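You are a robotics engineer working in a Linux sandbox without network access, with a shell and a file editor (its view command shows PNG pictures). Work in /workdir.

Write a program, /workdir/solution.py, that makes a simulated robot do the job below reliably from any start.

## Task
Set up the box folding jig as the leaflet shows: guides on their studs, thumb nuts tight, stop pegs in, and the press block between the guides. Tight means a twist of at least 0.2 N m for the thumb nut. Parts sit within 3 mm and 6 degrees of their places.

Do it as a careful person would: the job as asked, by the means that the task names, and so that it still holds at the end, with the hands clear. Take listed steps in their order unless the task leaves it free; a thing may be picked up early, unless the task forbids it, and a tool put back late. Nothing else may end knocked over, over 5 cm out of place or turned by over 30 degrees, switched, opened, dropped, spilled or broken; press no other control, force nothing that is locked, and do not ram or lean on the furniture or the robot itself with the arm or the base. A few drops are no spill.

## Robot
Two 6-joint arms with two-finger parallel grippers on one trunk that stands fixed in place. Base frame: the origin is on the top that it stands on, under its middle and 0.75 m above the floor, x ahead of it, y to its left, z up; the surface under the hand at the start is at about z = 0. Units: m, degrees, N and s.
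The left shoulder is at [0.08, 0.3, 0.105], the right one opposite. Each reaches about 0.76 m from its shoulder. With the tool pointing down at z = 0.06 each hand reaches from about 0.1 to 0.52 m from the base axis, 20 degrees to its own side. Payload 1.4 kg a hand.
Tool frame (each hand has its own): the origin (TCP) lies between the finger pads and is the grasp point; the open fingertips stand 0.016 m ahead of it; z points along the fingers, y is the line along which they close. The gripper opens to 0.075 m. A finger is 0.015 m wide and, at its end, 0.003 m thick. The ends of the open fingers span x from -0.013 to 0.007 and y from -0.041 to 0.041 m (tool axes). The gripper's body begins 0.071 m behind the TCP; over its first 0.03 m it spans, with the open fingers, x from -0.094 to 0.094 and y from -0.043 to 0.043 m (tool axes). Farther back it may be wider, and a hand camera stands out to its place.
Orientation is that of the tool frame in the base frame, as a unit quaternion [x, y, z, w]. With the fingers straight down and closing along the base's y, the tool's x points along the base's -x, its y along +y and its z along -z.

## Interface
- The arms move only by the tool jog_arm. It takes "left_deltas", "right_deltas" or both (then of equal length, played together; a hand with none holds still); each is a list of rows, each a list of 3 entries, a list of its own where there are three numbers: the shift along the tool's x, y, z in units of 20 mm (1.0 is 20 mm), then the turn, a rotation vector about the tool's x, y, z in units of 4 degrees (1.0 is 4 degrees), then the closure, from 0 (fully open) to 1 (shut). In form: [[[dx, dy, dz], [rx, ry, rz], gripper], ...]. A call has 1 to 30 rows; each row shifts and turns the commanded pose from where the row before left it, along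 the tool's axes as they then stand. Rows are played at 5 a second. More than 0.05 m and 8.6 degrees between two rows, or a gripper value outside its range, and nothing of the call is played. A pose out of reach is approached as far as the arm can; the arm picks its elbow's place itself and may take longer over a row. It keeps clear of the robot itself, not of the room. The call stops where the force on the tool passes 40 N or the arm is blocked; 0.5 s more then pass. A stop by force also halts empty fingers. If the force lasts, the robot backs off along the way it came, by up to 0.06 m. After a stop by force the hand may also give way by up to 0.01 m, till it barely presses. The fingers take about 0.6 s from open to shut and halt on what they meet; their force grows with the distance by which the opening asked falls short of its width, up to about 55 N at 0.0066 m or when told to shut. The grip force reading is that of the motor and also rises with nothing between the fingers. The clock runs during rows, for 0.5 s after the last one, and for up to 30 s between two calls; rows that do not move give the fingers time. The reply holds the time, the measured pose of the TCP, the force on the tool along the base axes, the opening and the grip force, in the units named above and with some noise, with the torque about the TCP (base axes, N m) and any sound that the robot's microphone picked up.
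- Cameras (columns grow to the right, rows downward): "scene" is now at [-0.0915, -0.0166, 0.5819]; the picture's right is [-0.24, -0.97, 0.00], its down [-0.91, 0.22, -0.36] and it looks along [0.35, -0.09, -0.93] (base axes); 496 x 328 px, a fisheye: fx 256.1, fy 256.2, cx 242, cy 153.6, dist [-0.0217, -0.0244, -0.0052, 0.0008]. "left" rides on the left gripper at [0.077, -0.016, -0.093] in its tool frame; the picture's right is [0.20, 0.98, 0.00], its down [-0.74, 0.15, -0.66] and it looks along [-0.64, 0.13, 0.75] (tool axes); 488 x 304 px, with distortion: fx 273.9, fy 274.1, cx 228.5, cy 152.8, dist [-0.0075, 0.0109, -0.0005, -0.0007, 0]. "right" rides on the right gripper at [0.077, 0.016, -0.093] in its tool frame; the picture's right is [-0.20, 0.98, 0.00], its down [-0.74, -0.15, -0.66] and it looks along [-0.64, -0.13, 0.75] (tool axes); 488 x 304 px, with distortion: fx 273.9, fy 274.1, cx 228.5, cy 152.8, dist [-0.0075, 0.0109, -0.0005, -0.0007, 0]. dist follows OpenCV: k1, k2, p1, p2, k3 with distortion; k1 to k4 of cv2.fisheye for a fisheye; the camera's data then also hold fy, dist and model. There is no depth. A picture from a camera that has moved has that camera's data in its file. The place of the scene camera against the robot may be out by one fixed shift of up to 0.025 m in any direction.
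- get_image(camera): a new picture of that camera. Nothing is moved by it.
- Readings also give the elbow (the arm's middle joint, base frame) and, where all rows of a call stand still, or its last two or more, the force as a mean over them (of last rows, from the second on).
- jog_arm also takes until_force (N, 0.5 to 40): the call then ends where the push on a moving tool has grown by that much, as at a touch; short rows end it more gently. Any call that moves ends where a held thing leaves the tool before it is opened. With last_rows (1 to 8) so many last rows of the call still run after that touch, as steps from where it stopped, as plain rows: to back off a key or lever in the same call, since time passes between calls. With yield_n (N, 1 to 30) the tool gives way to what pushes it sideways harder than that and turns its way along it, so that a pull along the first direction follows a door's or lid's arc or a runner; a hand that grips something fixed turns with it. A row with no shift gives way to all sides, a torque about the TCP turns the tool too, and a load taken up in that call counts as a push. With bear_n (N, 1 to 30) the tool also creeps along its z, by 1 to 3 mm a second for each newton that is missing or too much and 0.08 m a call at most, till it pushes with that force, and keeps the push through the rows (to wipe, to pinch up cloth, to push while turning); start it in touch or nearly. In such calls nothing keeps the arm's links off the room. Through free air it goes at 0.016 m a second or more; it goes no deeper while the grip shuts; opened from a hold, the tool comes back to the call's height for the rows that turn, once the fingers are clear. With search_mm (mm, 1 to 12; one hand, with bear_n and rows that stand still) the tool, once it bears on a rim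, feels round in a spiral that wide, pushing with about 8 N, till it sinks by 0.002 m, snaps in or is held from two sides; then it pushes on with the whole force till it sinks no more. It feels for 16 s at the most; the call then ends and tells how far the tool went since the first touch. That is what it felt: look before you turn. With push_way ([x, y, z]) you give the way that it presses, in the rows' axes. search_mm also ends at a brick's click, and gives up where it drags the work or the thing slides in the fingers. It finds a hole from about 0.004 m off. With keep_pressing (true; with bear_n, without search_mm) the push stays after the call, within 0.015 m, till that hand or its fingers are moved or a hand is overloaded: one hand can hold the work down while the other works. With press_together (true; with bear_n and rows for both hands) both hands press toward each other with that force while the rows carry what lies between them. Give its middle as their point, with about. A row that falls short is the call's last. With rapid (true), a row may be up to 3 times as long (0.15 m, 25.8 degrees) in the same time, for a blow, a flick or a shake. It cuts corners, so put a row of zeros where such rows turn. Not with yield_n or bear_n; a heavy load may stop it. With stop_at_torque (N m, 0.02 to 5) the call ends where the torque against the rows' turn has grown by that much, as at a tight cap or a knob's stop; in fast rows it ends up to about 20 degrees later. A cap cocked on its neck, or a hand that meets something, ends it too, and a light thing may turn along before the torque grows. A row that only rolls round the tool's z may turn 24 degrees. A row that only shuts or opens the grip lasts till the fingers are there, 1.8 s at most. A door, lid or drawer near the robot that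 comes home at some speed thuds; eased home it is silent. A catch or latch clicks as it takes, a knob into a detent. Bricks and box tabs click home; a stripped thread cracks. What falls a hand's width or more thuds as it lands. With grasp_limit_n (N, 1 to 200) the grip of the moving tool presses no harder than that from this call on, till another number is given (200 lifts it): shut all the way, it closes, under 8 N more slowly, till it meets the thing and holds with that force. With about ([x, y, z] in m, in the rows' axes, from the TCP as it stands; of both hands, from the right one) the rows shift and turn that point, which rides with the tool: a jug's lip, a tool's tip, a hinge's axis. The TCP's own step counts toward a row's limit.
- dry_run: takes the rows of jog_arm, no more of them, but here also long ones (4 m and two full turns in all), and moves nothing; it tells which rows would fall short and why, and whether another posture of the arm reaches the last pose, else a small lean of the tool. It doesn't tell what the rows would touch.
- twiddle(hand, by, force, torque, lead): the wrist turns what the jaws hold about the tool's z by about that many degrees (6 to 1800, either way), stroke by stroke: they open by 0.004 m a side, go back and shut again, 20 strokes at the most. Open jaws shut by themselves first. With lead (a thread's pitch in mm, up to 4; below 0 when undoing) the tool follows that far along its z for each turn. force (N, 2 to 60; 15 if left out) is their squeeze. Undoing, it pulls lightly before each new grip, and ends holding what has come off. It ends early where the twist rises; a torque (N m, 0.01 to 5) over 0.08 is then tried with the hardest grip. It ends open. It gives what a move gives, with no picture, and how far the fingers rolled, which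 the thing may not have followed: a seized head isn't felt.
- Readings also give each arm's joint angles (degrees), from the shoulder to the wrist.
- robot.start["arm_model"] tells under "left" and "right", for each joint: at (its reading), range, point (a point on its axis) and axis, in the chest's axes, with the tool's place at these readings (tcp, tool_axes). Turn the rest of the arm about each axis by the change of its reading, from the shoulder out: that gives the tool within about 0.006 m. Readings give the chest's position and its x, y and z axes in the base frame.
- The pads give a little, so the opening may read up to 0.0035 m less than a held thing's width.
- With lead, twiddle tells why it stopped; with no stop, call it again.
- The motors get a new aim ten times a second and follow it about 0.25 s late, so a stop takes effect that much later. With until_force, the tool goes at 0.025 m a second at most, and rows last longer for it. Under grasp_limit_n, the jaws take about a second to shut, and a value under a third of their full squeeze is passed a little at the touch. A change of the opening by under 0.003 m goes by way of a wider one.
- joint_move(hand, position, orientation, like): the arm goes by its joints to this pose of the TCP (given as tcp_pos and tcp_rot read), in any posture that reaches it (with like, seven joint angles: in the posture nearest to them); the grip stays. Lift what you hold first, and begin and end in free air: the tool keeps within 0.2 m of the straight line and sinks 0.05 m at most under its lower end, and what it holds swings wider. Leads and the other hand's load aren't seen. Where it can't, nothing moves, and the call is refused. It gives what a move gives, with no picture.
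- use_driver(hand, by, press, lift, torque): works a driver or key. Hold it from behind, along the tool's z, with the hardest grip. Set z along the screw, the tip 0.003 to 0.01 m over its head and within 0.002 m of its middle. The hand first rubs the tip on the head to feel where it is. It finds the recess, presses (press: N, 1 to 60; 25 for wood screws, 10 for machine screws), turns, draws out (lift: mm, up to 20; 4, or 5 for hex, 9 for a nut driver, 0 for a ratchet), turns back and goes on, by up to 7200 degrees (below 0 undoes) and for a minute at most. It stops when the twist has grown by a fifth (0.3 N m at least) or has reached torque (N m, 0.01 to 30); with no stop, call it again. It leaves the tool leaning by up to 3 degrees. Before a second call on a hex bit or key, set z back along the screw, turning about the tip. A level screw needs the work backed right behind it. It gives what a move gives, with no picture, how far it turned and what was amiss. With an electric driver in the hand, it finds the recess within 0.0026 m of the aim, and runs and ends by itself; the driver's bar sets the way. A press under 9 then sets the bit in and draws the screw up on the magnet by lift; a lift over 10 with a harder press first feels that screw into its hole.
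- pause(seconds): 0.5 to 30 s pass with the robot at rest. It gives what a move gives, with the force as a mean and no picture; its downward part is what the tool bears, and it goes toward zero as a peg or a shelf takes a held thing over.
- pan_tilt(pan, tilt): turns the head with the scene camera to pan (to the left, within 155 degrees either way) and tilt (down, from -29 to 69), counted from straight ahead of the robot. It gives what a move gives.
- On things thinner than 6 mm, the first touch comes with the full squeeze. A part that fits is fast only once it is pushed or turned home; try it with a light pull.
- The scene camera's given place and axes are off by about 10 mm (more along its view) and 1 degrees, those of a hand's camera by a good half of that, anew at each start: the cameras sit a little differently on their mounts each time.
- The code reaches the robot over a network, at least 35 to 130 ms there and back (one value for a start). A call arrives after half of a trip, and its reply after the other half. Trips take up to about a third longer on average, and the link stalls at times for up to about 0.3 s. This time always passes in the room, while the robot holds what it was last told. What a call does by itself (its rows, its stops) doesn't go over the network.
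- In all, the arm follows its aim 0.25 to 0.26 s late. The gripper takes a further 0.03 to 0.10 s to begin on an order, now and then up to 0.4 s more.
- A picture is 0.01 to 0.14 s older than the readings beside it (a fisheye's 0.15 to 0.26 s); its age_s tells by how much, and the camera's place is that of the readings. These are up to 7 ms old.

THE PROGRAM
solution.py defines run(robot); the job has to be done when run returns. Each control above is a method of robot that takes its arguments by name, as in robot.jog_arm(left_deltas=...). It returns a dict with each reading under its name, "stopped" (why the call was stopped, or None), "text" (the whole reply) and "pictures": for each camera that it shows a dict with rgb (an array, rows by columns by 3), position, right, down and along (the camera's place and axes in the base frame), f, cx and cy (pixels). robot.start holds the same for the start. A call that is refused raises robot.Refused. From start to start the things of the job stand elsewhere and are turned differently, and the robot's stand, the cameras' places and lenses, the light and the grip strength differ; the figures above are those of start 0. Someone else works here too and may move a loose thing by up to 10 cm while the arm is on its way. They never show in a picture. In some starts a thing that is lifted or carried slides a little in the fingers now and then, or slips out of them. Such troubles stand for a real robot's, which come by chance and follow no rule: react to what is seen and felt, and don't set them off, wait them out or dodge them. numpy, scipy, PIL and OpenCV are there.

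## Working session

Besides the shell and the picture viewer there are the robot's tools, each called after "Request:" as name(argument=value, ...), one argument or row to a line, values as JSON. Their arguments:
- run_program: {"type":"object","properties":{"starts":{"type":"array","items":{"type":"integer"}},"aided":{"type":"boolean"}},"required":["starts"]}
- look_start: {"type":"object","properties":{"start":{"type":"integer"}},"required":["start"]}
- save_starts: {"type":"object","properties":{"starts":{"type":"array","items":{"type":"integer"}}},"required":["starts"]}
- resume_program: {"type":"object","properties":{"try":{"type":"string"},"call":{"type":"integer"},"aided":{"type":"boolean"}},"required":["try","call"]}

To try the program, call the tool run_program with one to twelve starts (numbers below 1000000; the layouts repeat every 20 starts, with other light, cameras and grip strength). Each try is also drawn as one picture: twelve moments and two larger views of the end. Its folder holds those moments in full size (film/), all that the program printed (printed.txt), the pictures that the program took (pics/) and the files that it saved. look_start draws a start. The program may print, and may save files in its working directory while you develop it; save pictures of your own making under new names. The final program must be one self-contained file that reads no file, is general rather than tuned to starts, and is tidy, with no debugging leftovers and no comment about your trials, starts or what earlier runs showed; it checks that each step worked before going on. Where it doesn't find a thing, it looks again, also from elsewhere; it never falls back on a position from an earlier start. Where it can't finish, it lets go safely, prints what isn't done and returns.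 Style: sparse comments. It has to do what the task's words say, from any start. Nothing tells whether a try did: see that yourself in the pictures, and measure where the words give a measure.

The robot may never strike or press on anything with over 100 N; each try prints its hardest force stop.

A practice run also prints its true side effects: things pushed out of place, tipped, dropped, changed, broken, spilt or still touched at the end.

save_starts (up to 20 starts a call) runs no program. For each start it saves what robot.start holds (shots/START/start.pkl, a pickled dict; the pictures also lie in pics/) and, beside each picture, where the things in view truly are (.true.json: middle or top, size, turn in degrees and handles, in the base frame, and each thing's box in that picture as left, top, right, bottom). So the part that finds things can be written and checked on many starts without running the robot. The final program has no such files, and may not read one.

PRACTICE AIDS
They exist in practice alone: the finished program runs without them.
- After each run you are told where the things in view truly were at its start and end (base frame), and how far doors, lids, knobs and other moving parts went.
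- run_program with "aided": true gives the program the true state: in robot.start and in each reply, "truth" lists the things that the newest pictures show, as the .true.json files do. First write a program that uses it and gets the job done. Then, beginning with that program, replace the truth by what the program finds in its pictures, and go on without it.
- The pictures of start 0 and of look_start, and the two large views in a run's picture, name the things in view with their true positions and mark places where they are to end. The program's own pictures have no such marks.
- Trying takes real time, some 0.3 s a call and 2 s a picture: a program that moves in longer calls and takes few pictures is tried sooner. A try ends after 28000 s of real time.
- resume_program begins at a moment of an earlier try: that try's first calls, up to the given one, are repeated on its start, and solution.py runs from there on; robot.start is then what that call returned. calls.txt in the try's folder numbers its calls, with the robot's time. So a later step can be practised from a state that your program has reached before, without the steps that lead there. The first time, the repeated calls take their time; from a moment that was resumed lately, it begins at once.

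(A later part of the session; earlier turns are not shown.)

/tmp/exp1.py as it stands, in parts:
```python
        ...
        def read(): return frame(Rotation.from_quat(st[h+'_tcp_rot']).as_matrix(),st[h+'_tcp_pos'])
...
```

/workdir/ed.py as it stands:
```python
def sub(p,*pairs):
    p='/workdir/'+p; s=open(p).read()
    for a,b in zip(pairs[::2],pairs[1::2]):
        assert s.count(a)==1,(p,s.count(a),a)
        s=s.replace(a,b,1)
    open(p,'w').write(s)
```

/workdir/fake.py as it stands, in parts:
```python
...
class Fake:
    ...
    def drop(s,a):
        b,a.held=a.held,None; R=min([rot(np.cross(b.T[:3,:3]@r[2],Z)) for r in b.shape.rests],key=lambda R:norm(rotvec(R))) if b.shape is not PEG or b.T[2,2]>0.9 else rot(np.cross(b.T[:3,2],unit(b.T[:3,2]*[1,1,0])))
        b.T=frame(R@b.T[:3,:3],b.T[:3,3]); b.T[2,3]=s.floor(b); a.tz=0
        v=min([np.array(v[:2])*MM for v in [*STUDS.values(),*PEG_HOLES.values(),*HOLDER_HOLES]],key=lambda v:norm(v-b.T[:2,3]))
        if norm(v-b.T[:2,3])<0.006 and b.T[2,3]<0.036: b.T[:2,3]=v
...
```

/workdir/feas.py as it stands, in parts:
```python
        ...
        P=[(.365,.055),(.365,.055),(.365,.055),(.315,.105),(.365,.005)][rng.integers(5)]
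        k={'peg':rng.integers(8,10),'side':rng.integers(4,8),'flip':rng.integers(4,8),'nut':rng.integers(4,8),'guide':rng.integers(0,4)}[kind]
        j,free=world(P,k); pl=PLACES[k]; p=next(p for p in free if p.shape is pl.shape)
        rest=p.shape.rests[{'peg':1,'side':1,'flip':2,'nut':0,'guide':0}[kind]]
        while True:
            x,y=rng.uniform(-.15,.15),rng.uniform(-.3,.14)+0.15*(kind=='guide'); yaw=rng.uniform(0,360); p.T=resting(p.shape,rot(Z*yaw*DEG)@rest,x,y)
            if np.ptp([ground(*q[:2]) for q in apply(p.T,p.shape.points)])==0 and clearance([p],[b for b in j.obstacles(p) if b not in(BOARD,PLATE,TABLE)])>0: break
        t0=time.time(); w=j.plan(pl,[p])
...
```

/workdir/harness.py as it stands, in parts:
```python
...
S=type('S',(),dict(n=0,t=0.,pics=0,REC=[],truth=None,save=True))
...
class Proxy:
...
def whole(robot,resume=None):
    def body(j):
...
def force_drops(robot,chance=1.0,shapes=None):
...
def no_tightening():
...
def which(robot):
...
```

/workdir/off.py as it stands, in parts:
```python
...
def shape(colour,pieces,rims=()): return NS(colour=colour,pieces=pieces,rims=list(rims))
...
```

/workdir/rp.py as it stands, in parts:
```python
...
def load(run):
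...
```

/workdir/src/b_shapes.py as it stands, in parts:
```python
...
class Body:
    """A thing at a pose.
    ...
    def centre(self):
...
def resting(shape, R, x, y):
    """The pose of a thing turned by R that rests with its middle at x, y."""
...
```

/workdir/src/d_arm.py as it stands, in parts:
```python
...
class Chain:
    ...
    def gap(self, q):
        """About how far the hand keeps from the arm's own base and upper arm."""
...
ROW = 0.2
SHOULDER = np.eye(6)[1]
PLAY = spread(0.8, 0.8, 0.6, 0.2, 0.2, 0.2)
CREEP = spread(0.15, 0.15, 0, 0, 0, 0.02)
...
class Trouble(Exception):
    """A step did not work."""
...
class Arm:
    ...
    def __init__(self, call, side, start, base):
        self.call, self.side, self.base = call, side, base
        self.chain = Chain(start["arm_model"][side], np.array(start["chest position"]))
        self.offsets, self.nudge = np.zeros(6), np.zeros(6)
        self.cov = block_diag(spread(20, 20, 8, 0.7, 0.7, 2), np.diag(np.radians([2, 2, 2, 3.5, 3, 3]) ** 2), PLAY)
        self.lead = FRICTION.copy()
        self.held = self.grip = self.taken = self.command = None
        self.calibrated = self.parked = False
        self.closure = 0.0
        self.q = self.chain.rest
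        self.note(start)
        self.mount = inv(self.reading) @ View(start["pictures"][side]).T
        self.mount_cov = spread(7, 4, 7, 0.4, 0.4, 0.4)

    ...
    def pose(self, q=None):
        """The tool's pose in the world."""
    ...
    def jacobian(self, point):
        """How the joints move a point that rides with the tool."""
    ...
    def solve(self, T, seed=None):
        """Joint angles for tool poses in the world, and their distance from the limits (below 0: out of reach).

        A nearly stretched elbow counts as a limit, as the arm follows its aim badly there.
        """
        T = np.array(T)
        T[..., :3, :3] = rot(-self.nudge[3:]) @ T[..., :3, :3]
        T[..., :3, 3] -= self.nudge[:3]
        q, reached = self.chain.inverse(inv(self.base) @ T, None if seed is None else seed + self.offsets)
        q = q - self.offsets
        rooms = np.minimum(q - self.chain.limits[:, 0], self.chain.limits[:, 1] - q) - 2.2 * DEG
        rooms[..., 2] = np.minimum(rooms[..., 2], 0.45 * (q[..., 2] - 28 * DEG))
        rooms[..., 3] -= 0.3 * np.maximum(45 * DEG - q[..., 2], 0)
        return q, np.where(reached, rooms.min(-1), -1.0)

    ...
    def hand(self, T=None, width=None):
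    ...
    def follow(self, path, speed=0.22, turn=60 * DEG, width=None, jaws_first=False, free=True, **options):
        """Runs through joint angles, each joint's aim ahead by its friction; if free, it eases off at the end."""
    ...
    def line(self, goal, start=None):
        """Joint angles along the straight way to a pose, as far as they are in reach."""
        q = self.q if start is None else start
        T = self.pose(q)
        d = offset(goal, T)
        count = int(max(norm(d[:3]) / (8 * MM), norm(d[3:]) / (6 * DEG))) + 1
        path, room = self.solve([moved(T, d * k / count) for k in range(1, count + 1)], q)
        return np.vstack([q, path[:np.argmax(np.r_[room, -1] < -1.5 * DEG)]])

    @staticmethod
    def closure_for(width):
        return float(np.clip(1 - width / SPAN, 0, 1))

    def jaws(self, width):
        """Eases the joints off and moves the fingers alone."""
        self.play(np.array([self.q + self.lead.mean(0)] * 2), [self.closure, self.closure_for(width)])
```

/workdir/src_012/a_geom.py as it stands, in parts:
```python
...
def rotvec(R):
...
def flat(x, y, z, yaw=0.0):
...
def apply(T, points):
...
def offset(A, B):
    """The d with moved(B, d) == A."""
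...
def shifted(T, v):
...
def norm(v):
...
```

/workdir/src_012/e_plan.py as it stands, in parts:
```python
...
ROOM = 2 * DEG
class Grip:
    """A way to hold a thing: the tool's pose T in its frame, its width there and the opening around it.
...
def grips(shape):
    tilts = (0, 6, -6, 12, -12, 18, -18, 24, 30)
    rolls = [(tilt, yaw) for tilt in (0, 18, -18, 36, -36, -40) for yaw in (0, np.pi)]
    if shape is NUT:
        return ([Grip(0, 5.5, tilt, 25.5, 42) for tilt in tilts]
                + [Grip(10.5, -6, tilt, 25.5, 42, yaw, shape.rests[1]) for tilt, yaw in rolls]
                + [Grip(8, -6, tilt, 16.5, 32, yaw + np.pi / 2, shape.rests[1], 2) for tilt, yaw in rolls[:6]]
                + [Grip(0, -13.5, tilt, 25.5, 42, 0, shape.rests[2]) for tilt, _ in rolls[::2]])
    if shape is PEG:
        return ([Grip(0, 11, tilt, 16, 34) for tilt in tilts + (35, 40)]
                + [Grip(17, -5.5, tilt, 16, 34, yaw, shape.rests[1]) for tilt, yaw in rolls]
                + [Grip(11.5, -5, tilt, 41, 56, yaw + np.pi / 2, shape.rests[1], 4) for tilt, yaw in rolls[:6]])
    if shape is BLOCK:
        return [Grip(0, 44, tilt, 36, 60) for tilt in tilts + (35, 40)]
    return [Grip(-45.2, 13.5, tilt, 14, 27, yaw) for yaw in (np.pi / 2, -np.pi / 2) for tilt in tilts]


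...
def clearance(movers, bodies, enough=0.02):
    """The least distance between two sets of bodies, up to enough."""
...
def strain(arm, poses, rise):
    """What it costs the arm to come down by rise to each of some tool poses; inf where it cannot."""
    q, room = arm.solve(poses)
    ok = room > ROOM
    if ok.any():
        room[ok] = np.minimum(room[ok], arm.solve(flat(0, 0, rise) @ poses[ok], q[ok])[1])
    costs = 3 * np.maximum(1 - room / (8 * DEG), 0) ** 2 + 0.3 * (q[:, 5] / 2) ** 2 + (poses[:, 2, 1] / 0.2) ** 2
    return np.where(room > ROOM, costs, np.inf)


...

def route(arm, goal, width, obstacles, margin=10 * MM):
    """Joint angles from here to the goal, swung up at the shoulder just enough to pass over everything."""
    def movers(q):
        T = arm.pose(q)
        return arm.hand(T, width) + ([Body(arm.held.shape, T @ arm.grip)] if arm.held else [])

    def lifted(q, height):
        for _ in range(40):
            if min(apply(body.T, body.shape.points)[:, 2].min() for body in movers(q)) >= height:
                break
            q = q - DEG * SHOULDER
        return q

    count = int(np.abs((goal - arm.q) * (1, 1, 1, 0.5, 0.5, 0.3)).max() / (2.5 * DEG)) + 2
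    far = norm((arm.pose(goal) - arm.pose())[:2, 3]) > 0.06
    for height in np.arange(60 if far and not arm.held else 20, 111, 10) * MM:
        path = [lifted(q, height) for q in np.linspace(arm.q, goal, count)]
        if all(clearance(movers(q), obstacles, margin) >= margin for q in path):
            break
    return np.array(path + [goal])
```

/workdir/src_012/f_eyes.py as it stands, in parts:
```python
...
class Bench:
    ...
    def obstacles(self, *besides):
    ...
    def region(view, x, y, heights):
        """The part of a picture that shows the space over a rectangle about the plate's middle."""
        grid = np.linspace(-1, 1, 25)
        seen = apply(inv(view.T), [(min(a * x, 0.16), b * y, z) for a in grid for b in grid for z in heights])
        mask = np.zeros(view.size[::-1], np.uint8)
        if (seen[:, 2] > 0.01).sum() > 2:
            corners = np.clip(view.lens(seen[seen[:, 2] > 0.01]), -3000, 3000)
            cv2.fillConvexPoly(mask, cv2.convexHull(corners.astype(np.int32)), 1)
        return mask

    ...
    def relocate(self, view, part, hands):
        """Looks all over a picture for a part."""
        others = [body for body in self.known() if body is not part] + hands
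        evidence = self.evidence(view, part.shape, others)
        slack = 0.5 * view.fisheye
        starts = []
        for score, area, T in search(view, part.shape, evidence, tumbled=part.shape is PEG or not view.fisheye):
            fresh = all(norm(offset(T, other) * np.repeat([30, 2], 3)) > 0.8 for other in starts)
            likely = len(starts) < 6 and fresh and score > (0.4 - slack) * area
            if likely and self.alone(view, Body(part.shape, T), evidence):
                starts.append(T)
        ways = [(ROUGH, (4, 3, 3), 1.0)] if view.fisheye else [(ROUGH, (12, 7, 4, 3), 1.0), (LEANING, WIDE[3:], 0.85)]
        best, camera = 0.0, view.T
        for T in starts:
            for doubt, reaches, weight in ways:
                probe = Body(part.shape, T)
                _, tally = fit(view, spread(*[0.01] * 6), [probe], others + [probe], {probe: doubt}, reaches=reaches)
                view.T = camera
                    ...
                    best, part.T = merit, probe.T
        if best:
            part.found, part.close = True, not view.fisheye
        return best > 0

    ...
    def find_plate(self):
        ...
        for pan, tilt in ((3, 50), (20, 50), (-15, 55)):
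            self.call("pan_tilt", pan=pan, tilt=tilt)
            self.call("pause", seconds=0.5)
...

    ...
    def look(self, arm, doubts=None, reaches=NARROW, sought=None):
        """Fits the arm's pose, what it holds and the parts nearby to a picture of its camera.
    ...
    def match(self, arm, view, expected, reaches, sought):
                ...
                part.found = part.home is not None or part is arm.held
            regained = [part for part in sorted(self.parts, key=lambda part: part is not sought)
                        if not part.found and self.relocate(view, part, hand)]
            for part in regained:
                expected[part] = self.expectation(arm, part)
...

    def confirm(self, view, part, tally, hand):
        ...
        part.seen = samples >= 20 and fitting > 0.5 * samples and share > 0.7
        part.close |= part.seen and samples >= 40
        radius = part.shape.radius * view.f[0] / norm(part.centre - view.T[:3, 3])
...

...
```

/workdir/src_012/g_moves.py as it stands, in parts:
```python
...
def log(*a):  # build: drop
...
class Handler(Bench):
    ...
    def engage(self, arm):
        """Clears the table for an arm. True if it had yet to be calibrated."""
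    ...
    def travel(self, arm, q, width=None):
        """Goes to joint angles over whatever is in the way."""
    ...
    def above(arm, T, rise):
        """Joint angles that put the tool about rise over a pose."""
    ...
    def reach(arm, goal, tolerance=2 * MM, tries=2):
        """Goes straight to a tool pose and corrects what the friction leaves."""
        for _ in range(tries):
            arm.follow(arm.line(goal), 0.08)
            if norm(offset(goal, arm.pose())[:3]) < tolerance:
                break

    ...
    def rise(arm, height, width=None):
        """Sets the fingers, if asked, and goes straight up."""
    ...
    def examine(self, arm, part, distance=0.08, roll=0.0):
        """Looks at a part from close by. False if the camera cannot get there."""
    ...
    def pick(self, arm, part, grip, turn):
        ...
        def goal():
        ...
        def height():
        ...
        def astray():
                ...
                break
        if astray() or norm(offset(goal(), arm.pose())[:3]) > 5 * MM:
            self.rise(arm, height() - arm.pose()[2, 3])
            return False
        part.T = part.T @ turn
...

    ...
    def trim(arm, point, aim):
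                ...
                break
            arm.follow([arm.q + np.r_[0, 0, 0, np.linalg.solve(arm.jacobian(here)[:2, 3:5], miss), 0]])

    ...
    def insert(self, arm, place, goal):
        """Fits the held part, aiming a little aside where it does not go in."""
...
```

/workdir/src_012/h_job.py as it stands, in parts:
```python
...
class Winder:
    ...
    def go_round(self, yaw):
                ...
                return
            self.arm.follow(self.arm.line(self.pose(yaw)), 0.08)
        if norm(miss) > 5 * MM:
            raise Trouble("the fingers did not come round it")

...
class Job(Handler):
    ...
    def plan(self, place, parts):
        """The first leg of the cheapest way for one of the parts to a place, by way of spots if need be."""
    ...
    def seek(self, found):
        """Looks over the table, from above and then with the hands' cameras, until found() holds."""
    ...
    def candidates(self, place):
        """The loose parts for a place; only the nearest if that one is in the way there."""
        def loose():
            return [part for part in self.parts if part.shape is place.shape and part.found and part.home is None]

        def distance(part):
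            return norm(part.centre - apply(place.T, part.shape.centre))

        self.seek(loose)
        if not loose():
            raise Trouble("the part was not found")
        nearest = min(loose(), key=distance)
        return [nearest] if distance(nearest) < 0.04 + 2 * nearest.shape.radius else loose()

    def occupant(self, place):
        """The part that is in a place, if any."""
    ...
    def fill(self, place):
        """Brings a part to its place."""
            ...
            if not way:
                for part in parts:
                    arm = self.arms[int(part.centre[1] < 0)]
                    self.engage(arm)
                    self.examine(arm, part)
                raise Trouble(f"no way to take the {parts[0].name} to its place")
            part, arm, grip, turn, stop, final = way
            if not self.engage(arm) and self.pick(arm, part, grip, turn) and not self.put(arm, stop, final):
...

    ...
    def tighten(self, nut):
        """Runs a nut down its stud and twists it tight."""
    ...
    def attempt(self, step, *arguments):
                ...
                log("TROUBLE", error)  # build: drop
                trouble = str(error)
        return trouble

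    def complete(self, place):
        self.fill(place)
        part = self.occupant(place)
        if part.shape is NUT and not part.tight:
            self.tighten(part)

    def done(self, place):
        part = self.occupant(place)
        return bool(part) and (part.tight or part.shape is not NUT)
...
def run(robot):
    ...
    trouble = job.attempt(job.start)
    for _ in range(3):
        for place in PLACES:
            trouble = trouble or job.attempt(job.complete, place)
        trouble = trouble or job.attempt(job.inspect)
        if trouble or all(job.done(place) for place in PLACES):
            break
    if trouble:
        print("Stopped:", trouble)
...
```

```bash
cd /workdir && export OMP_NUM_THREADS=1 OPENBLAS_NUM_THREADS=1 && python - <<'E'
from ed import sub
sub('src/d_arm.py','''        """Joint angles for tool poses in the world, and their distance from the limits (below 0: out of reach).

        A nearly stretched elbow counts as a limit, as the arm follows its aim badly there.
        """''','''        """Joint angles for tool poses in the world, and their distance from the limits (below 0: out of reach).

        The arm's own body counts as a limit, and so does a nearly stretched elbow, which follows its aim badly.
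        """''',
'''        q = q - self.offsets
        rooms = np.minimum(q - self.chain.limits[:, 0], self.chain.limits[:, 1] - q) - 2.2 * DEG
''','''        true, q = q, q - self.offsets
        low, high = self.chain.limits.T
        rooms = np.minimum(np.minimum(q, true) - low, high - np.maximum(q, true)) - 2.2 * DEG
''',
'''        return q, np.where(reached, rooms.min(-1), -1.0)''','''        return q, np.where(reached, np.minimum(rooms.min(-1), self.chain.gap(q) * DEG / (4 * MM)), -1.0)''',
'''        self.closure = 0.0
''','''        self.closure, self.shunned = 0.0, []
''',
'''SHOULDER = np.eye(6)[1]
''','''SHOULDER, ELBOW = np.eye(6)[1:3]
''',
'''    @staticmethod
    def closure_for(width):''','''    def edge(self, point, aim):
        """Moves a point that rides with the tool to an aim close by: by the wrist, and the shoulder if it has a height."""
        joints, step = [3, 4, 1][:len(aim)], np.zeros(6)
        step[joints] = np.linalg.solve(self.jacobian(point)[:len(aim), joints], aim - point[:len(aim)])
        self.follow([self.q + step])

    def toward(self, goal):
        """Goes straight to a tool pose; the last millimetres with few joints, as each adds its friction."""
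        d = offset(goal, self.pose())
        if norm(d[:3]) > 7 * MM or norm(d[3:]) > 3 * DEG:
            self.follow(self.line(goal), 0.08)
        else:
            self.edge(self.pose()[:3, 3], goal[:3 if abs(d[2]) > 1.5 * MM else 2, 3])

    @staticmethod
    def closure_for(width):''')
sub('src/e_plan.py','''    return np.where(room > ROOM, costs, np.inf)''','''    costs += sum(2 * np.exp(-(norm(q - failed) / (20 * DEG)) ** 2) for failed in arm.shunned)
    return np.where(room > ROOM, costs, np.inf)''',
'''        for _ in range(40):
            if min(apply(body.T, body.shape.points)[:, 2].min() for body in movers(q)) >= height:
                break
            q = q - DEG * SHOULDER
        return q
''','''        for _ in range(50):
            if arm.chain.gap(q) < 6 * MM:
                q = q - DEG * ELBOW
            elif min(apply(body.T, body.shape.points)[:, 2].min() for body in movers(q)) < height:
                q = q - DEG * SHOULDER
            else:
                break
        return q
''',
'''    return [Grip(-45.2, 13.5, tilt, 14, 27, yaw) for yaw in (np.pi / 2, -np.pi / 2) for tilt in tilts]
''','''    width = np.ptp(shape.points[:, 1]) / MM
    return ([Grip(-45.2, 13.5, tilt, 14, 27, yaw) for yaw in (np.pi / 2, -np.pi / 2) for tilt in tilts + (42, 50)]
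            + [Grip(-45.2, 22, tilt, 14, 27, yaw) for yaw in (np.pi / 2, -np.pi / 2) for tilt in (-42, -50)]
            + [Grip(-38, 4, tilt, width, width + 14, yaw, cost=4) for tilt, yaw in ((-45, 0), (45, np.pi))])
''')
sub('src/f_eyes.py','min(a * x, 0.16)','min(a * x, 0.175)',
'''        starts = []
        for score''','''        starts = [part.T] * part.found
        for score''',
'''        if best:
            part.found, part.close = True, not view.fisheye
        return best > 0''','''        if best:
            part.found, part.close = True, False
        return best > 0''',
'''            regained = [part for part in sorted(self.parts, key=lambda part: part is not sought)
                        if not part.found and self.relocate(view, part, hand)]
''','''            wanted = [part for part in self.parts if not part.found and part is not sought]
            if sought and not (sought.found and sought.close and sought.T[2, 2] > 0.9):
                wanted.insert(0, sought)
            regained = [part for part in wanted if self.relocate(view, part, hand)]
''',
'part.close |= part.seen and samples >= 40','part.close |= part.seen and samples >= 40 and fitting > 0.8 * samples')
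sub('src/g_moves.py','''            arm.follow(arm.line(goal), 0.08)
            if norm(offset(goal, arm.pose())[:3]) < tolerance:''','''            arm.toward(goal)
            if norm(offset(goal, arm.pose())[:3]) < tolerance:''',
'''            arm.follow([arm.q + np.r_[0, 0, 0, np.linalg.solve(arm.jacobian(here)[:2, 3:5], miss), 0]])''','''            arm.edge(here, aim[:2])''',
'''        if astray() or norm(offset(goal(), arm.pose())[:3]) > 5 * MM:
''','''        if astray() or norm(offset(goal(), arm.pose())[:3]) > 5 * MM:
            arm.shunned.append(arm.q)
''')
sub('src/h_job.py','''            self.arm.follow(self.arm.line(self.pose(yaw)), 0.08)
        if norm(miss) > 5 * MM:''','''            self.arm.toward(self.pose(yaw))
        if norm(miss / (6 * MM, 4 * MM, 6 * MM)) > 1:''',
'''                trouble = str(error)
''','''                trouble = str(error)
                for arm in self.arms:
                    arm.shunned += [arm.q] * (not arm.parked and not isinstance(error, (Slip, Lost)))
''',
'''    def complete(self, place):
        self.fill(place)
        part = self.occupant(place)
        if part.shape is NUT and not part.tight:
            self.tighten(part)
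''','''    def complete(self, place):
        self.fill(place)
        part = self.occupant(place)
        if part.shape is NUT and not part.tight:
            self.tighten(part)
        for arm in self.arms:
            arm.shunned = []
''')
E
python feas.py plain 0; cat tumb.py; cat tv.py | head -40
```

```text
(0.365, 0.055) l6 l6 l6 l6 l12/l20:156 l24/l14:216 r6/l14:216 r6/r14:216 l12 r6 r18
(0.315, 0.105) l12 l6 l12 l6 l0/l14:216 l6/l14:216 r6/l14:216 r6/l14:216 l6 r0 r24
(0.365, 0.005) l6 l18 l6 l18 l24/l26:120 r24/l14:216 r6/l14:216 r6/r14:216 r6 r6 r12
(0.365, 0.105) l12 l6 l6 l6 l6/l14:192 l12/l14:216 r6/l14:216 r6/l14:216 l6 r12 r30
(0.315, 0.005) l6 l6 l6 l12 r6/l14:180 r18/l14:216 r6/l14:216 r6/r14:216 r6 r6 r6
(0.375, -0.005) l6 l18 l6 l18 r24/r26:108 r24/l14:216 r6/l14:216 r6/r14:216 r6 r6 r12
from pegs import *
ims=[]; sel=sys.argv[1]; step=int(sys.argv[2]); first=int(sys.argv[3]) if len(sys.argv)>3 else 0
cases=[(c,x) for c in C for x in c[3] if x['tilt']>20 and sel in x['name']]
for c,x in cases[first::step]:
    r=R(); r.o=c[2]; j,a=jobat(r,c[1])
    if a.held: continue
    shape=PEG if 'peg' in x['name'] else NUT
    loose=[p for p in j.parts if p.shape is shape and p.home is None]
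    if not loose: continue
    p=min(loose,key=lambda p:norm(p.centre-x['c']) if p.found else 0.03)
    v=View(c[2]['pictures'][c[1][1]]); v.T=c[1][6]
    if not v.inside(v.project(x['c']),15)[0]: continue
    p.found=False; t=time.time(); ok=j.relocate(v,p,a.hand()[:2]); j.view=v; j.tally={}
    if not ok: p.T=flat(*x['c'])
    print(c[0],c[1][0],ok,'err',(p.centre-x['c'])*1000,'tilt %.0f/%.0f'%(np.degrees(angle(p.T[:3,2],Z)),x['tilt']),'dist %.0f'%(1000*norm(x['c']-v.T[:3,3])),'%.1fs'%(time.time()-t))
    ims.append(crop(j,a,c[2]['pictures'][c[1][1]]['rgb'],p,c[0][-2:]+' %d'%c[1][0],2,48,48))
mont(ims,'/tmp/m.png',7)
from rp import *
import c_vision
harness.S.save=False
runs=sys.argv[1:]; ims=[]; R=[]
for r in runs:
    st,REC,LOOK=load(r)
    for L in LOOK[3:60]:
        j,arm=jobat(REC,L)
        for p in j.parts: p.found=True
        before={p:p.T for p in j.parts}
        t=harness._look(j,arm,*L[3],**L[4])
        bad=[p.name for p in j.parts if not p.found]
        for p,(a,b) in t.items():
            if p in j.parts and a>100: R.append((b/a,colour_share(j.view,p,j.known()+arm.hand()[:2])[1]))
        low=[(p.name,b,a) for p,(a,b) in t.items() if p in j.parts and a>60 and b<0.7*a]
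        if bad or low:
            print(r,L[0],bad,low); ims.append(ov(j,j.view,pic(REC,L[0])['rgb'],j.known(),'%s %d'%(r,L[0]),1))
print(np.percentile(R,[2,10,50,90],axis=0))
if ims: mont(ims[::len(ims)//12+1],'/tmp/m.png',3)
```

```bash
cd /workdir && export OMP_NUM_THREADS=1 OPENBLAS_NUM_THREADS=1 && python - <<'E'
from ed import sub
sub('src/e_plan.py','''def route(arm,''','''def shove(arms, part, obstacles):
    """An arm and two poses between which its shut fingertips push a part toward more room; None if there are none."""
    points = apply(part.T, part.shape.points)
    walls = [body for body in obstacles if apply(body.T, body.shape.points)[:, 2].max() > part.centre[2]]
    tips = [flat(0, 0, 0, yaw * DEG) @ Grip(0, tip, tilt, 0, 0).T
            for tip in (4, 12) for tilt in (0, 20) for yaw in range(0, 360, 30)]

    def room(way):
        gaps = [clearance([Body(part.shape, shifted(part.T, way * s * MM))], walls) for s in (5, 15, 25)]
        return sum(gaps) + 4 * min(*gaps, 0) - 0.05 * way @ part.centre

    for way in sorted((rot(Z * a * DEG) @ X for a in range(0, 360, 20)), key=room, reverse=True)[:12]:
        behind = part.centre - way * (((part.centre - points) @ way).max() + 10 * MM)
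        starts = flat(*behind[:2], points[:, 2].min()) @ tips
        ends = flat(*way * 34 * MM) @ starts
        for arm in arms:
            costs = strain(arm, starts, 0.03) + strain(arm, ends, 0.03)
            for k in np.argsort(costs)[:np.isfinite(costs).sum()]:
                hands = [body for T in np.linspace(starts[k], ends[k], 4) for body in arm.hand(T, 0)]
                if min(clearance(hands[:4], [part], 3 * MM), clearance(hands, obstacles, 3 * MM)) > 2 * MM:
                    return arm, starts[k], ends[k]
    return None


def route(arm,''')
sub('src/h_job.py','''        """The loose parts for a place; only the nearest if that one is in the way there."""
        def loose():
            return [part for part in self.parts if part.shape is place.shape and part.found and part.home is None]

        def distance(part):
            return norm(part.centre - apply(place.T, part.shape.centre))

        self.seek(loose)
        if not loose():
            raise Trouble("the part was not found")
        nearest = min(loose(), key=distance)
        return [nearest] if distance(nearest) < 0.04 + 2 * nearest.shape.radius else loose()
''','''        """The loose parts for a place; only one if that one lies in the way on the plate."""
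        def loose():
            return [part for part in self.parts if part.shape is place.shape and part.found and part.home is None]

        self.seek(loose)
        if not loose():
            raise Trouble("the part was not found")
        astray = [part for part in loose() if abs(part.centre[1]) < 0.16]
        return sorted(astray, key=lambda part: norm(part.centre - place.T[:3, 3]))[:1] or loose()

    def dislodge(self, part):
        """Looks more closely at a part that no grip can take, and pushes it aside if it does lie so."""
        arm = self.arms[int(part.centre[1] < 0)]
        if part.close:
            push = shove(self.arms, part, self.obstacles(part))
            if not push:
                part.close = False
                raise Trouble(f"there is no way to take the {part.name}")
            arm, start, end = push
            log("shove", arm.side, start[:3, 3] * 1000, end[:3, 3] * 1000)  # build: drop
            self.engage(arm)
            self.travel(arm, self.above(arm, start, 0.04), 0.0)
            self.look(arm)
            self.reach(arm, start)
            arm.follow(arm.line(end), 0.02)
            part.T = shifted(part.T, 0.7 * (end - start)[:3, 3])
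            self.rise(arm, 0.04)
        self.engage(arm)
        self.examine(arm, part)
''',
'''                for part in parts:
                    arm = self.arms[int(part.centre[1] < 0)]
                    self.engage(arm)
                    self.examine(arm, part)
                raise Trouble(f"no way to take the {parts[0].name} to its place")
''','''                self.dislodge(parts[0])
                continue
''')
s=open('feas.py').read()
s=s.replace("'guide':rng.integers(0,4)}","'guide':rng.integers(0,4),'gside':rng.integers(0,4),'gback':rng.integers(0,4)}").replace("'nut':0,'guide':0}","'nut':0,'guide':0,'gside':rng.integers(1,3),'gback':3}").replace("(kind=='guide')","(kind[0]=='g')")
s=s.replace("if b not in(BOARD,PLATE,TABLE)])>0: break","if b not in(BOARD,PLATE,TABLE)])>0 and (len(sys.argv)<5 or clearance([p],[b for b in j.obstacles(p) if b not in(BOARD,TABLE) and (b is not PLATE or p.centre[2]<0.025)])<0.003): break")
s+='''        for _ in range(3):
            if w: break
            t0=time.time(); u=shove(j.arms,p,j.obstacles(p))
            if not u: print('    no shove'); break
            p.T=shifted(p.T,0.7*(u[2]-u[1])[:3,3]); p.T=resting(p.shape,p.T[:3,:3],*p.centre[:2]); t1=time.time()-t0; w=j.plan(pl,[p])
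            print('    shoved to',(p.centre*1000).round(0),'gap %.0f'%(1000*clearance([p],[b for b in j.obstacles(p) if b not in(BOARD,TABLE) and (b is not PLATE or p.centre[2]<0.025)])),bool(w),'%.1fs'%t1,flush=True)
'''
open('feas.py','w').write(s)
E
(timeout 500 python feas.py side 1 14 tight > /tmp/f1.txt 2>&1; timeout 200 python feas.py gside 1 8 >> /tmp/f1.txt 2>&1) & (timeout 300 python feas.py peg 1 14 tight > /tmp/f2.txt 2>&1;  timeout 100 python feas.py nut 1 8 tight >> /tmp/f2.txt 2>&1; timeout 150 python feas.py gback 1 6 >> /tmp/f2.txt 2>&1); wait; cat /tmp/f1.txt /tmp/f2.txt
```

```text
(0.365, 0.055) right thumb nut at 11 -155 yaw 284 gap 1 NONE 9.8s
    shoved to [ -11. -163.   21.] gap 10 True 1.0s
(0.365, 0.055) left thumb nut at 139 -234 yaw 174 gap 1 NONE 8.0s
    shoved to [ 143. -210.   21.] gap 5 True 0.6s
(0.365, 0.055) right thumb nut at -145 -83 yaw 350 gap 0 ('right', 'spot', 3.3) 12.6s
(0.315, 0.105) left thumb nut at 65 -178 yaw 48 gap 3 NONE 9.5s
    shoved to [  43. -170.   21.] gap 8 True 2.0s
(0.365, 0.055) left thumb nut at -143 -248 yaw 130 gap 1 NONE 8.7s
    shoved to [-155. -227.   21.] gap 10 True 0.7s
(0.365, 0.055) far thumb nut at 92 46 yaw 330 gap 3 ('left', 'spot', 2.0) 8.7s
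(0.365, 0.055) near thumb nut at -149 -139 yaw 21 gap 3 ('left', 'spot', 0.0) 9.1s
(0.365, 0.055) near thumb nut at -91 -193 yaw 178 gap 3 ('right', 'spot', 2.0) 10.2s
(0.365, 0.055) left thumb nut at 4 -185 yaw 141 gap 2 ('left', 'left thumb nut', 2.7) 0.3s
(0.315, 0.105) near thumb nut at -144 -227 yaw 112 gap 1 NONE 9.9s
    shoved to [-156. -207.   21.] gap 11 True 0.0s
(0.365, 0.005) near thumb nut at -24 -289 yaw 60 gap 1 NONE 9.1s
    shoved to [ -19. -265.   21.] gap 12 True 0.0s
(0.365, 0.055) near thumb nut at -39 -156 yaw 258 gap 3 ('right', 'spot', 0.7) 12.1s
(0.365, 0.055) right thumb nut at -35 -78 yaw 335 gap 1 ('right', 'spot', 0.0) 11.1s
(0.315, 0.105) far thumb nut at -46 -264 yaw 234 gap 0 NONE 8.5s
    shoved to [ -22. -264.   21.] gap 10 True 0.0s
(0.365, 0.055) right guide at -23 214 yaw 147 gap 20 NONE 1.9s
    shoved to [ -1. 206.  29.] gap 20 False 0.0s
    shoved to [ 22. 198.  29.] gap 20 False 0.0s
    shoved to [ 40. 183.  29.] gap 18 False 0.0s
(0.365, 0.055) right guide at -51 197 yaw 109 gap 20 ('left', 'spot', 3.6) 1.9s
(0.365, 0.055) right guide at 12 -28 yaw 58 gap 10 ('left', 'spot', 3.6) 2.0s
(0.365, 0.055) near guide at 28 -36 yaw 302 gap 20 NONE 1.4s
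    shoved to [ 16. -15.  49.] gap 20 False 0.1s
    shoved to [-2.  0. 49.] gap 20 False 0.0s
    shoved to [22.  0. 49.] gap 20 False 0.1s
(0.365, 0.055) near guide at 91 -66 yaw 29 gap 20 ('left', 'spot', 3.6) 1.3s
(0.365, 0.005) right guide at 66 218 yaw 101 gap 20 NONE 2.0s
    shoved to [ 62. 194.  29.] gap 20 False 0.0s
    shoved to [ 66. 171.  29.] gap 20 False 0.0s
    shoved to [ 70. 147.  29.] gap 20 False 0.0s
(0.365, 0.055) right guide at -5 244 yaw 152 gap 20 NONE 2.1s
    shoved to [ -1. 220.  29.] gap 20 False 0.0s
    shoved to [  3. 197.  29.] gap 20 True 0.0s
(0.365, 0.055) left guide at 98 240 yaw 238 gap 20 NONE 1.6s
    shoved to [ 86. 219.  29.] gap 20 False 0.0s
    shoved to [ 74. 198.  29.] gap 20 False 0.0s
    shoved to [ 62. 178.  29.] gap 20 False 0.0s
(0.365, 0.055) far right stop peg at 12 -178 yaw 58 gap 1 ('right', 'spot', 4.7) 6.8s
(0.365, 0.055) near left stop peg at -128 -187 yaw 275 gap 1 ('right', 'spot', 0.7) 6.6s
(0.365, 0.055) far right stop peg at 32 79 yaw 264 gap 2 ('left', 'spot', 4.7) 6.9s
(0.315, 0.105) near left stop peg at 40 -29 yaw 12 gap 2 ('right', 'spot', 0.7) 7.5s
(0.315, 0.105) far right stop peg at -67 102 yaw 185 gap 0 ('right', 'far right stop peg', 3.3) 0.3s
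(0.315, 0.105) far right stop peg at 146 -121 yaw 108 gap 0 NONE 8.6s
    shoved to [150. -98.  16.] gap 4 False 0.1s
    shoved to [154. -74.  16.] gap 3 False 0.0s
    shoved to [150. -51.  16.] gap 4 False 0.0s
(0.365, 0.055) far right stop peg at -111 -156 yaw 340 gap 2 NONE 7.3s
    shoved to [ -88. -165.   16.] gap 10 True 1.6s
(0.365, 0.005) near left stop peg at 40 61 yaw 336 gap 1 ('right', 'spot', 0.7) 7.2s
(0.365, 0.055) near left stop peg at -143 -296 yaw 118 gap 1 ('right', 'spot', 4.7) 6.8s
(0.365, 0.055) far right stop peg at -147 -19 yaw 83 gap 3 NONE 7.2s
    shoved to [-151.    5.   16.] gap 7 True 3.3s
(0.315, 0.105) far right stop peg at -140 -280 yaw 83 gap 0 NONE 7.2s
    shoved to [-144. -256.   16.] gap 5 True 0.6s
(0.365, 0.055) near left stop peg at -12 52 yaw 236 gap 1 ('left', 'spot', 0.0) 8.4s
(0.365, 0.055) near left stop peg at 42 -87 yaw 161 gap 0 ('right', 'spot', 0.0) 9.2s
(0.365, 0.005) near left stop peg at 43 -7 yaw 307 gap 3 NONE 7.5s
    shoved to [ 31. -27.  28.] gap 15 True 1.1s
(0.365, 0.055) far thumb nut at 12 -178 yaw 58 gap 2 ('left', 'far thumb nut', 1.2) 0.6s
(0.365, 0.055) near thumb nut at -3 -206 yaw 48 gap 2 ('right', 'near thumb nut', 0.1) 0.6s
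(0.365, 0.005) right thumb nut at -143 -248 yaw 130 gap 0 NONE 4.4s
    shoved to [-147. -225.   16.] gap 5 True 0.8s
(0.365, 0.055) near thumb nut at -143 -271 yaw 347 gap 0 ('left', 'near thumb nut', 3.3) 4.1s
(0.365, 0.055) far thumb nut at -87 -239 yaw 354 gap 1 ('right', 'far thumb nut', 1.9) 0.5s
(0.365, 0.055) left thumb nut at -86 43 yaw 100 gap 1 ('left', 'left thumb nut', 1.2) 0.6s
(0.365, 0.005) near thumb nut at 144 -213 yaw 172 gap 3 ('right', 'near thumb nut', 0.1) 0.4s
(0.365, 0.055) near thumb nut at 44 -177 yaw 256 gap 3 ('right', 'near thumb nut', 0.1) 0.6s
(0.365, 0.055) right guide at -23 214 yaw 147 gap 20 NONE 1.9s
    shoved to [-35. 194.  42.] gap 19 False 0.1s
    shoved to [-53. 178.  42.] gap 20 False 0.0s
    shoved to [-71. 163.  42.] gap 20 False 0.0s
(0.365, 0.055) right guide at -51 197 yaw 109 gap 20 NONE 2.0s
    shoved to [-63. 176.  42.] gap 20 False 0.1s
    shoved to [-81. 161.  42.] gap 20 False 0.0s
    shoved to [-85. 138.  54.] gap 20 False 0.3s
(0.365, 0.055) near guide at 12 -28 yaw 58 gap 20 ('right', 'near guide', 8.2) 1.3s
(0.365, 0.055) far guide at 28 -36 yaw 302 gap 20 ('left', 'spot', 8.2) 1.4s
(0.365, 0.055) near guide at 91 -66 yaw 29 gap 20 ('right', 'near guide', 8.2) 1.4s
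(0.365, 0.005) far guide at 66 218 yaw 101 gap 20 NONE 1.4s
    shoved to [ 62. 194.  42.] gap 20 False 0.1s
    shoved to [ 58. 171.  42.] gap 20 False 0.1s
    shoved to [ 54. 147.  42.] gap 20 False 0.1s
```

```bash
cd /workdir && export OMP_NUM_THREADS=1 OPENBLAS_NUM_THREADS=1 && cat > sv.py <<'E'
"""Replays the opening survey of recorded runs."""
from rp import *
import glob
harness.S.save=False; harness.log=lambda *a:None
class Seq:
    Refused=KeyError
    def __init__(s,st,REC): s.start=st; s.q={}; [s.q.setdefault(n,[]).append(o) for n,k,o in REC[:12]]
    def __getattr__(s,n): return lambda **k: s.q[n].pop(0)
for r in sys.argv[1:]:
    r=os.path.basename(r)
    try: st,REC,LOOK=load(r)
    except Exception: continue
    if REC[0][0]!='pan_tilt': continue
    j=Job(Seq(st,REC)); t=time.time()
    try: j.start()
    except Exception as e: print(r,'err',repr(e)); continue
    print(r,' '.join('%s(%d,%d%s)'%(p.name[0] if 'guide' in p.name else p.name.split()[-1][:3],*np.round(p.centre[:2]*1000),'' if p.T[2,2]>0.9 else ' L') if p.found else 'LOST-'+p.name.split()[-1] for p in j.parts),'%.0fs'%(time.time()-t),flush=True)
E
python sv.py runs/012_* runs/011_*
```

```text
012_start0 b(66,212) b(66,310) y(-66,217) y(-60,313) blo(68,-261) nut(-50,-188) nut(-51,-293) nut(-50,-240) nut(-50,-345) peg(-119,-228) peg(-118,-295) 1s
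012_start10 b(67,213) b(67,310) y(-60,210) y(-60,313) blo(67,-260) nut(-51,-240) nut(-50,-188) nut(-51,-292) nut(-50,-345) peg(-119,-228) peg(-118,-294) 1s
012_start11 b(67,212) b(67,309) y(-40,215) y(-60,313) blo(68,-261) nut(-50,-188) nut(-50,-293) nut(-50,-240) nut(-50,-345) peg(-117,-228) peg(-117,-295) 1s
012_start12 b(67,213) b(66,310) y(-45,226) y(-59,314) blo(68,-260) nut(-50,-188) nut(-50,-240) nut(-50,-292) nut(-50,-345) peg(-118,-228) peg(-118,-294) 1s
012_start14 b(66,212) b(66,310) y(-60,210) y(-60,313) blo(68,-260) nut(-50,-293) nut(-50,-240) nut(-50,-188) nut(-50,-345) peg(-118,-228) peg(-117,-294) 1s
012_start16 b(67,213) b(66,310) y(-60,313) y(-37,199) blo(67,-260) nut(-50,-188) nut(-51,-240) nut(-50,-292) nut(-50,-345) peg(-119,-177 L) peg(-118,-294) 1s
012_start17 b(73,219) b(67,310) y(-59,313) y(-48,205) blo(67,-261) nut(-50,-240) nut(-50,-293) nut(-50,-188) nut(-50,-345) peg(-118,-228) peg(-117,-294) 1s
012_start18 b(67,212) b(67,309) y(-29,200) y(-60,313) blo(68,-260) nut(-50,-188) nut(-50,-240) nut(-50,-293) nut(-50,-345) peg(-117,-228) peg(-117,-294) 1s
012_start2 b(67,225) b(66,310) y(-59,210) y(-60,312) blo(67,-260) nut(-58,-179) nut(-50,-240) nut(-50,-292) nut(-51,-345) peg(-118,-228) peg(-119,-294) 1s
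012_start6 b(67,212) b(67,310) y(-59,313) y(-24,203) blo(67,-260) nut(-51,-240) nut(-51,-344) nut(-50,-188) nut(-50,-292) peg(-118,-228) peg(-118,-294) 1s
012_start8 b(66,212) b(66,310) y(-52,220) y(-59,313) blo(68,-260) nut(-50,-188) nut(-50,-292) nut(-50,-240) nut(-50,-345) peg(-118,-228) peg(-118,-294) 1s
012_start9 b(66,309) b(94,221) y(-60,209) y(-60,312) blo(68,-260) nut(-50,-188) nut(-50,-240) nut(-50,-292) nut(-50,-344) peg(-118,-228) peg(-118,-294) 1s
011_start12 b(67,212) b(66,310) y(-44,226) y(-60,315) blo(68,-260) nut(-50,-188) nut(-50,-240) nut(-50,-293) nut(-50,-345) peg(-118,-294) peg(-118,-228) 1s
011_start14 b(66,212) b(67,310) y(-59,210) y(-59,313) blo(67,-260) nut(-50,-240) nut(-50,-188) nut(-51,-292) nut(-50,-345) peg(-118,-228) peg(-118,-294) 1s
011_start16 b(68,213) b(66,310) y(-60,313) y(-37,199) blo(68,-260) nut(-51,-188) nut(-50,-292) nut(-50,-240) nut(-51,-345) peg(-120,-179 L) peg(-118,-295) 1s
011_start3 b(73,210) b(67,309) y(-59,210) y(-60,313) blo(67,-261) nut(-70,-175) nut(-50,-345) nut(-50,-240) nut(-50,-292) peg(-117,-228) peg(-118,-294) 1s
011_start5 b(64,213) b(67,310) y(-60,210) y(-60,313) blo(67,-261) nut(-31,-178) nut(-50,-293) nut(-50,-240) nut(-50,-345) peg(-71,-208 L) peg(-117,-295) 1s
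011_start7 b(73,201) b(67,310) y(-60,210) y(-60,312) blo(68,-260) nut(-49,-188) nut(-50,-240) nut(-51,-292) nut(-50,-345) peg(-118,-228) peg(-117,-294) 1s
```

```bash
cd /workdir && export OMP_NUM_THREADS=1 OPENBLAS_NUM_THREADS=1 && python build.py /tmp/x.py && (python fake.py 16 /tmp/x.py > /tmp/f1.txt 2>&1 & python fake.py 11 /tmp/x.py > /tmp/f2.txt 2>&1; wait); cat /tmp/f1.txt /tmp/f2.txt; awk 'length>120' /tmp/x.py
```

```text
1828 lines; longest 123
The jig is set up.
blue guide [-114.5    0.    20. ] 180 1.0
blue guide [114.5   0.   20. ] 0 1.0
yellow guide [  0.  123.5  20. ] 90 1.0
yellow guide [   0.  -123.5   20. ] -90 1.0
stop peg [  96. -105.   20.] 46 1.0
stop peg [-96. 105.  20.] 0 1.0
wooden press block [ 0.5  1.  20. ] 180 1.0
thumb nut [114.5   0.   28. ] 175 0.999
thumb nut [  0.  123.5  28. ] -137 1.0
thumb nut [-114.5    0.    28. ] -80 1.0
thumb nut [   0.  -123.5   28. ] -98 0.578
Stopped: it did not get tight
Not done: left thumb nut, near thumb nut, right thumb nut, near left stop peg, far right stop peg, press block
blue guide [-114.5    0.    20. ] -180 1.0
blue guide [114.5   0.   20. ] 0 1.0
yellow guide [   0.  -123.5   20. ] -90 1.0
yellow guide [  0.  123.5  20. ] 90 1.0
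stop peg [-115. -227.   20.] 0 1.0
stop peg [-115. -293.   20.] 0 1.0
wooden press block [  70. -260.    8.] -180 1.0
thumb nut [108.6  -1.1  28. ] 51 0.0
thumb nut [ -6.3 157.3  17.1] -114 0.434
thumb nut [ -48. -291.    8.] 0 1.0
thumb nut [ -48. -343.    8.] 0 1.0
        """Moves a point that rides with the tool to an aim close by: by the wrist, and the shoulder if it has a height."""
```

```bash
cd /workdir && export OMP_NUM_THREADS=1 OPENBLAS_NUM_THREADS=1 && python - <<'E'
from ed import sub
sub('fake.py',"R=min([rot(np.cross(b.T[:3,:3]@r[2],Z)) for r in b.shape.rests],key=lambda R:norm(rotvec(R)))","R=rot(np.cross(max([b.T[:3,:3]@r[2] for r in b.shape.rests],key=lambda v:v[2]),Z))")
sub('src/d_arm.py','"""Moves a point that rides with the tool to an aim close by: by the wrist, and the shoulder if it has a height."""','"""Moves a point of the tool to an aim close by: by the wrist, and by the shoulder if a height is given."""')
E
python build.py /tmp/x.py && (python fake.py 16 /tmp/x.py > /tmp/f1.txt 2>&1 & python fake.py 11 /tmp/x.py > /tmp/f2.txt 2>&1; wait); cat /tmp/f1.txt /tmp/f2.txt
```

```text
1828 lines; longest 120
The jig is set up.
blue guide [-114.5    0.    20. ] 180 1.0
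blue guide [114.5   0.   20. ] 0 1.0
yellow guide [  0.  123.5  20. ] 90 1.0
yellow guide [   0.  -123.5   20. ] -90 1.0
stop peg [  96. -105.   20.] 45 1.0
stop peg [-96. 105.  20.] 0 1.0
wooden press block [-0.8 -1.2 20. ] -180 1.0
thumb nut [114.5   0.   28. ] -151 1.0
thumb nut [  0.  123.5  28. ] 179 1.0
thumb nut [-114.5    0.    28. ] -80 1.0
thumb nut [   0.  -123.5   28. ] 90 1.0
The jig is set up.
blue guide [-114.5    0.    20. ] -180 1.0
blue guide [114.5   0.   20. ] 0 1.0
yellow guide [   0.  -123.5   20. ] -90 1.0
yellow guide [  0.  123.5  20. ] 90 1.0
stop peg [-96. 105.  20.] -1 1.0
stop peg [  96. -105.   20.] 150 1.0
wooden press block [ 0.8 -0.4 20. ] -180 1.0
thumb nut [114.5   0.   28. ] 158 1.0
thumb nut [  0.  123.5  28. ] 115 1.0
thumb nut [   0.  -123.5   28. ] 64 1.0
thumb nut [-114.5    0.    28. ] -78 1.0
```

```bash
cd /workdir && rm -rf src_014 && cp -r src src_014 && cat > solution.py <<'E'
import sys; sys.path.insert(0,'/workdir')
from harness import *
def run(robot):
    k=which(robot); log('layout',k)
    if k in (9,17,3,10): no_tightening(); force_drops(robot,0.5)
    whole(robot)
E
```

```text
(no output)
```

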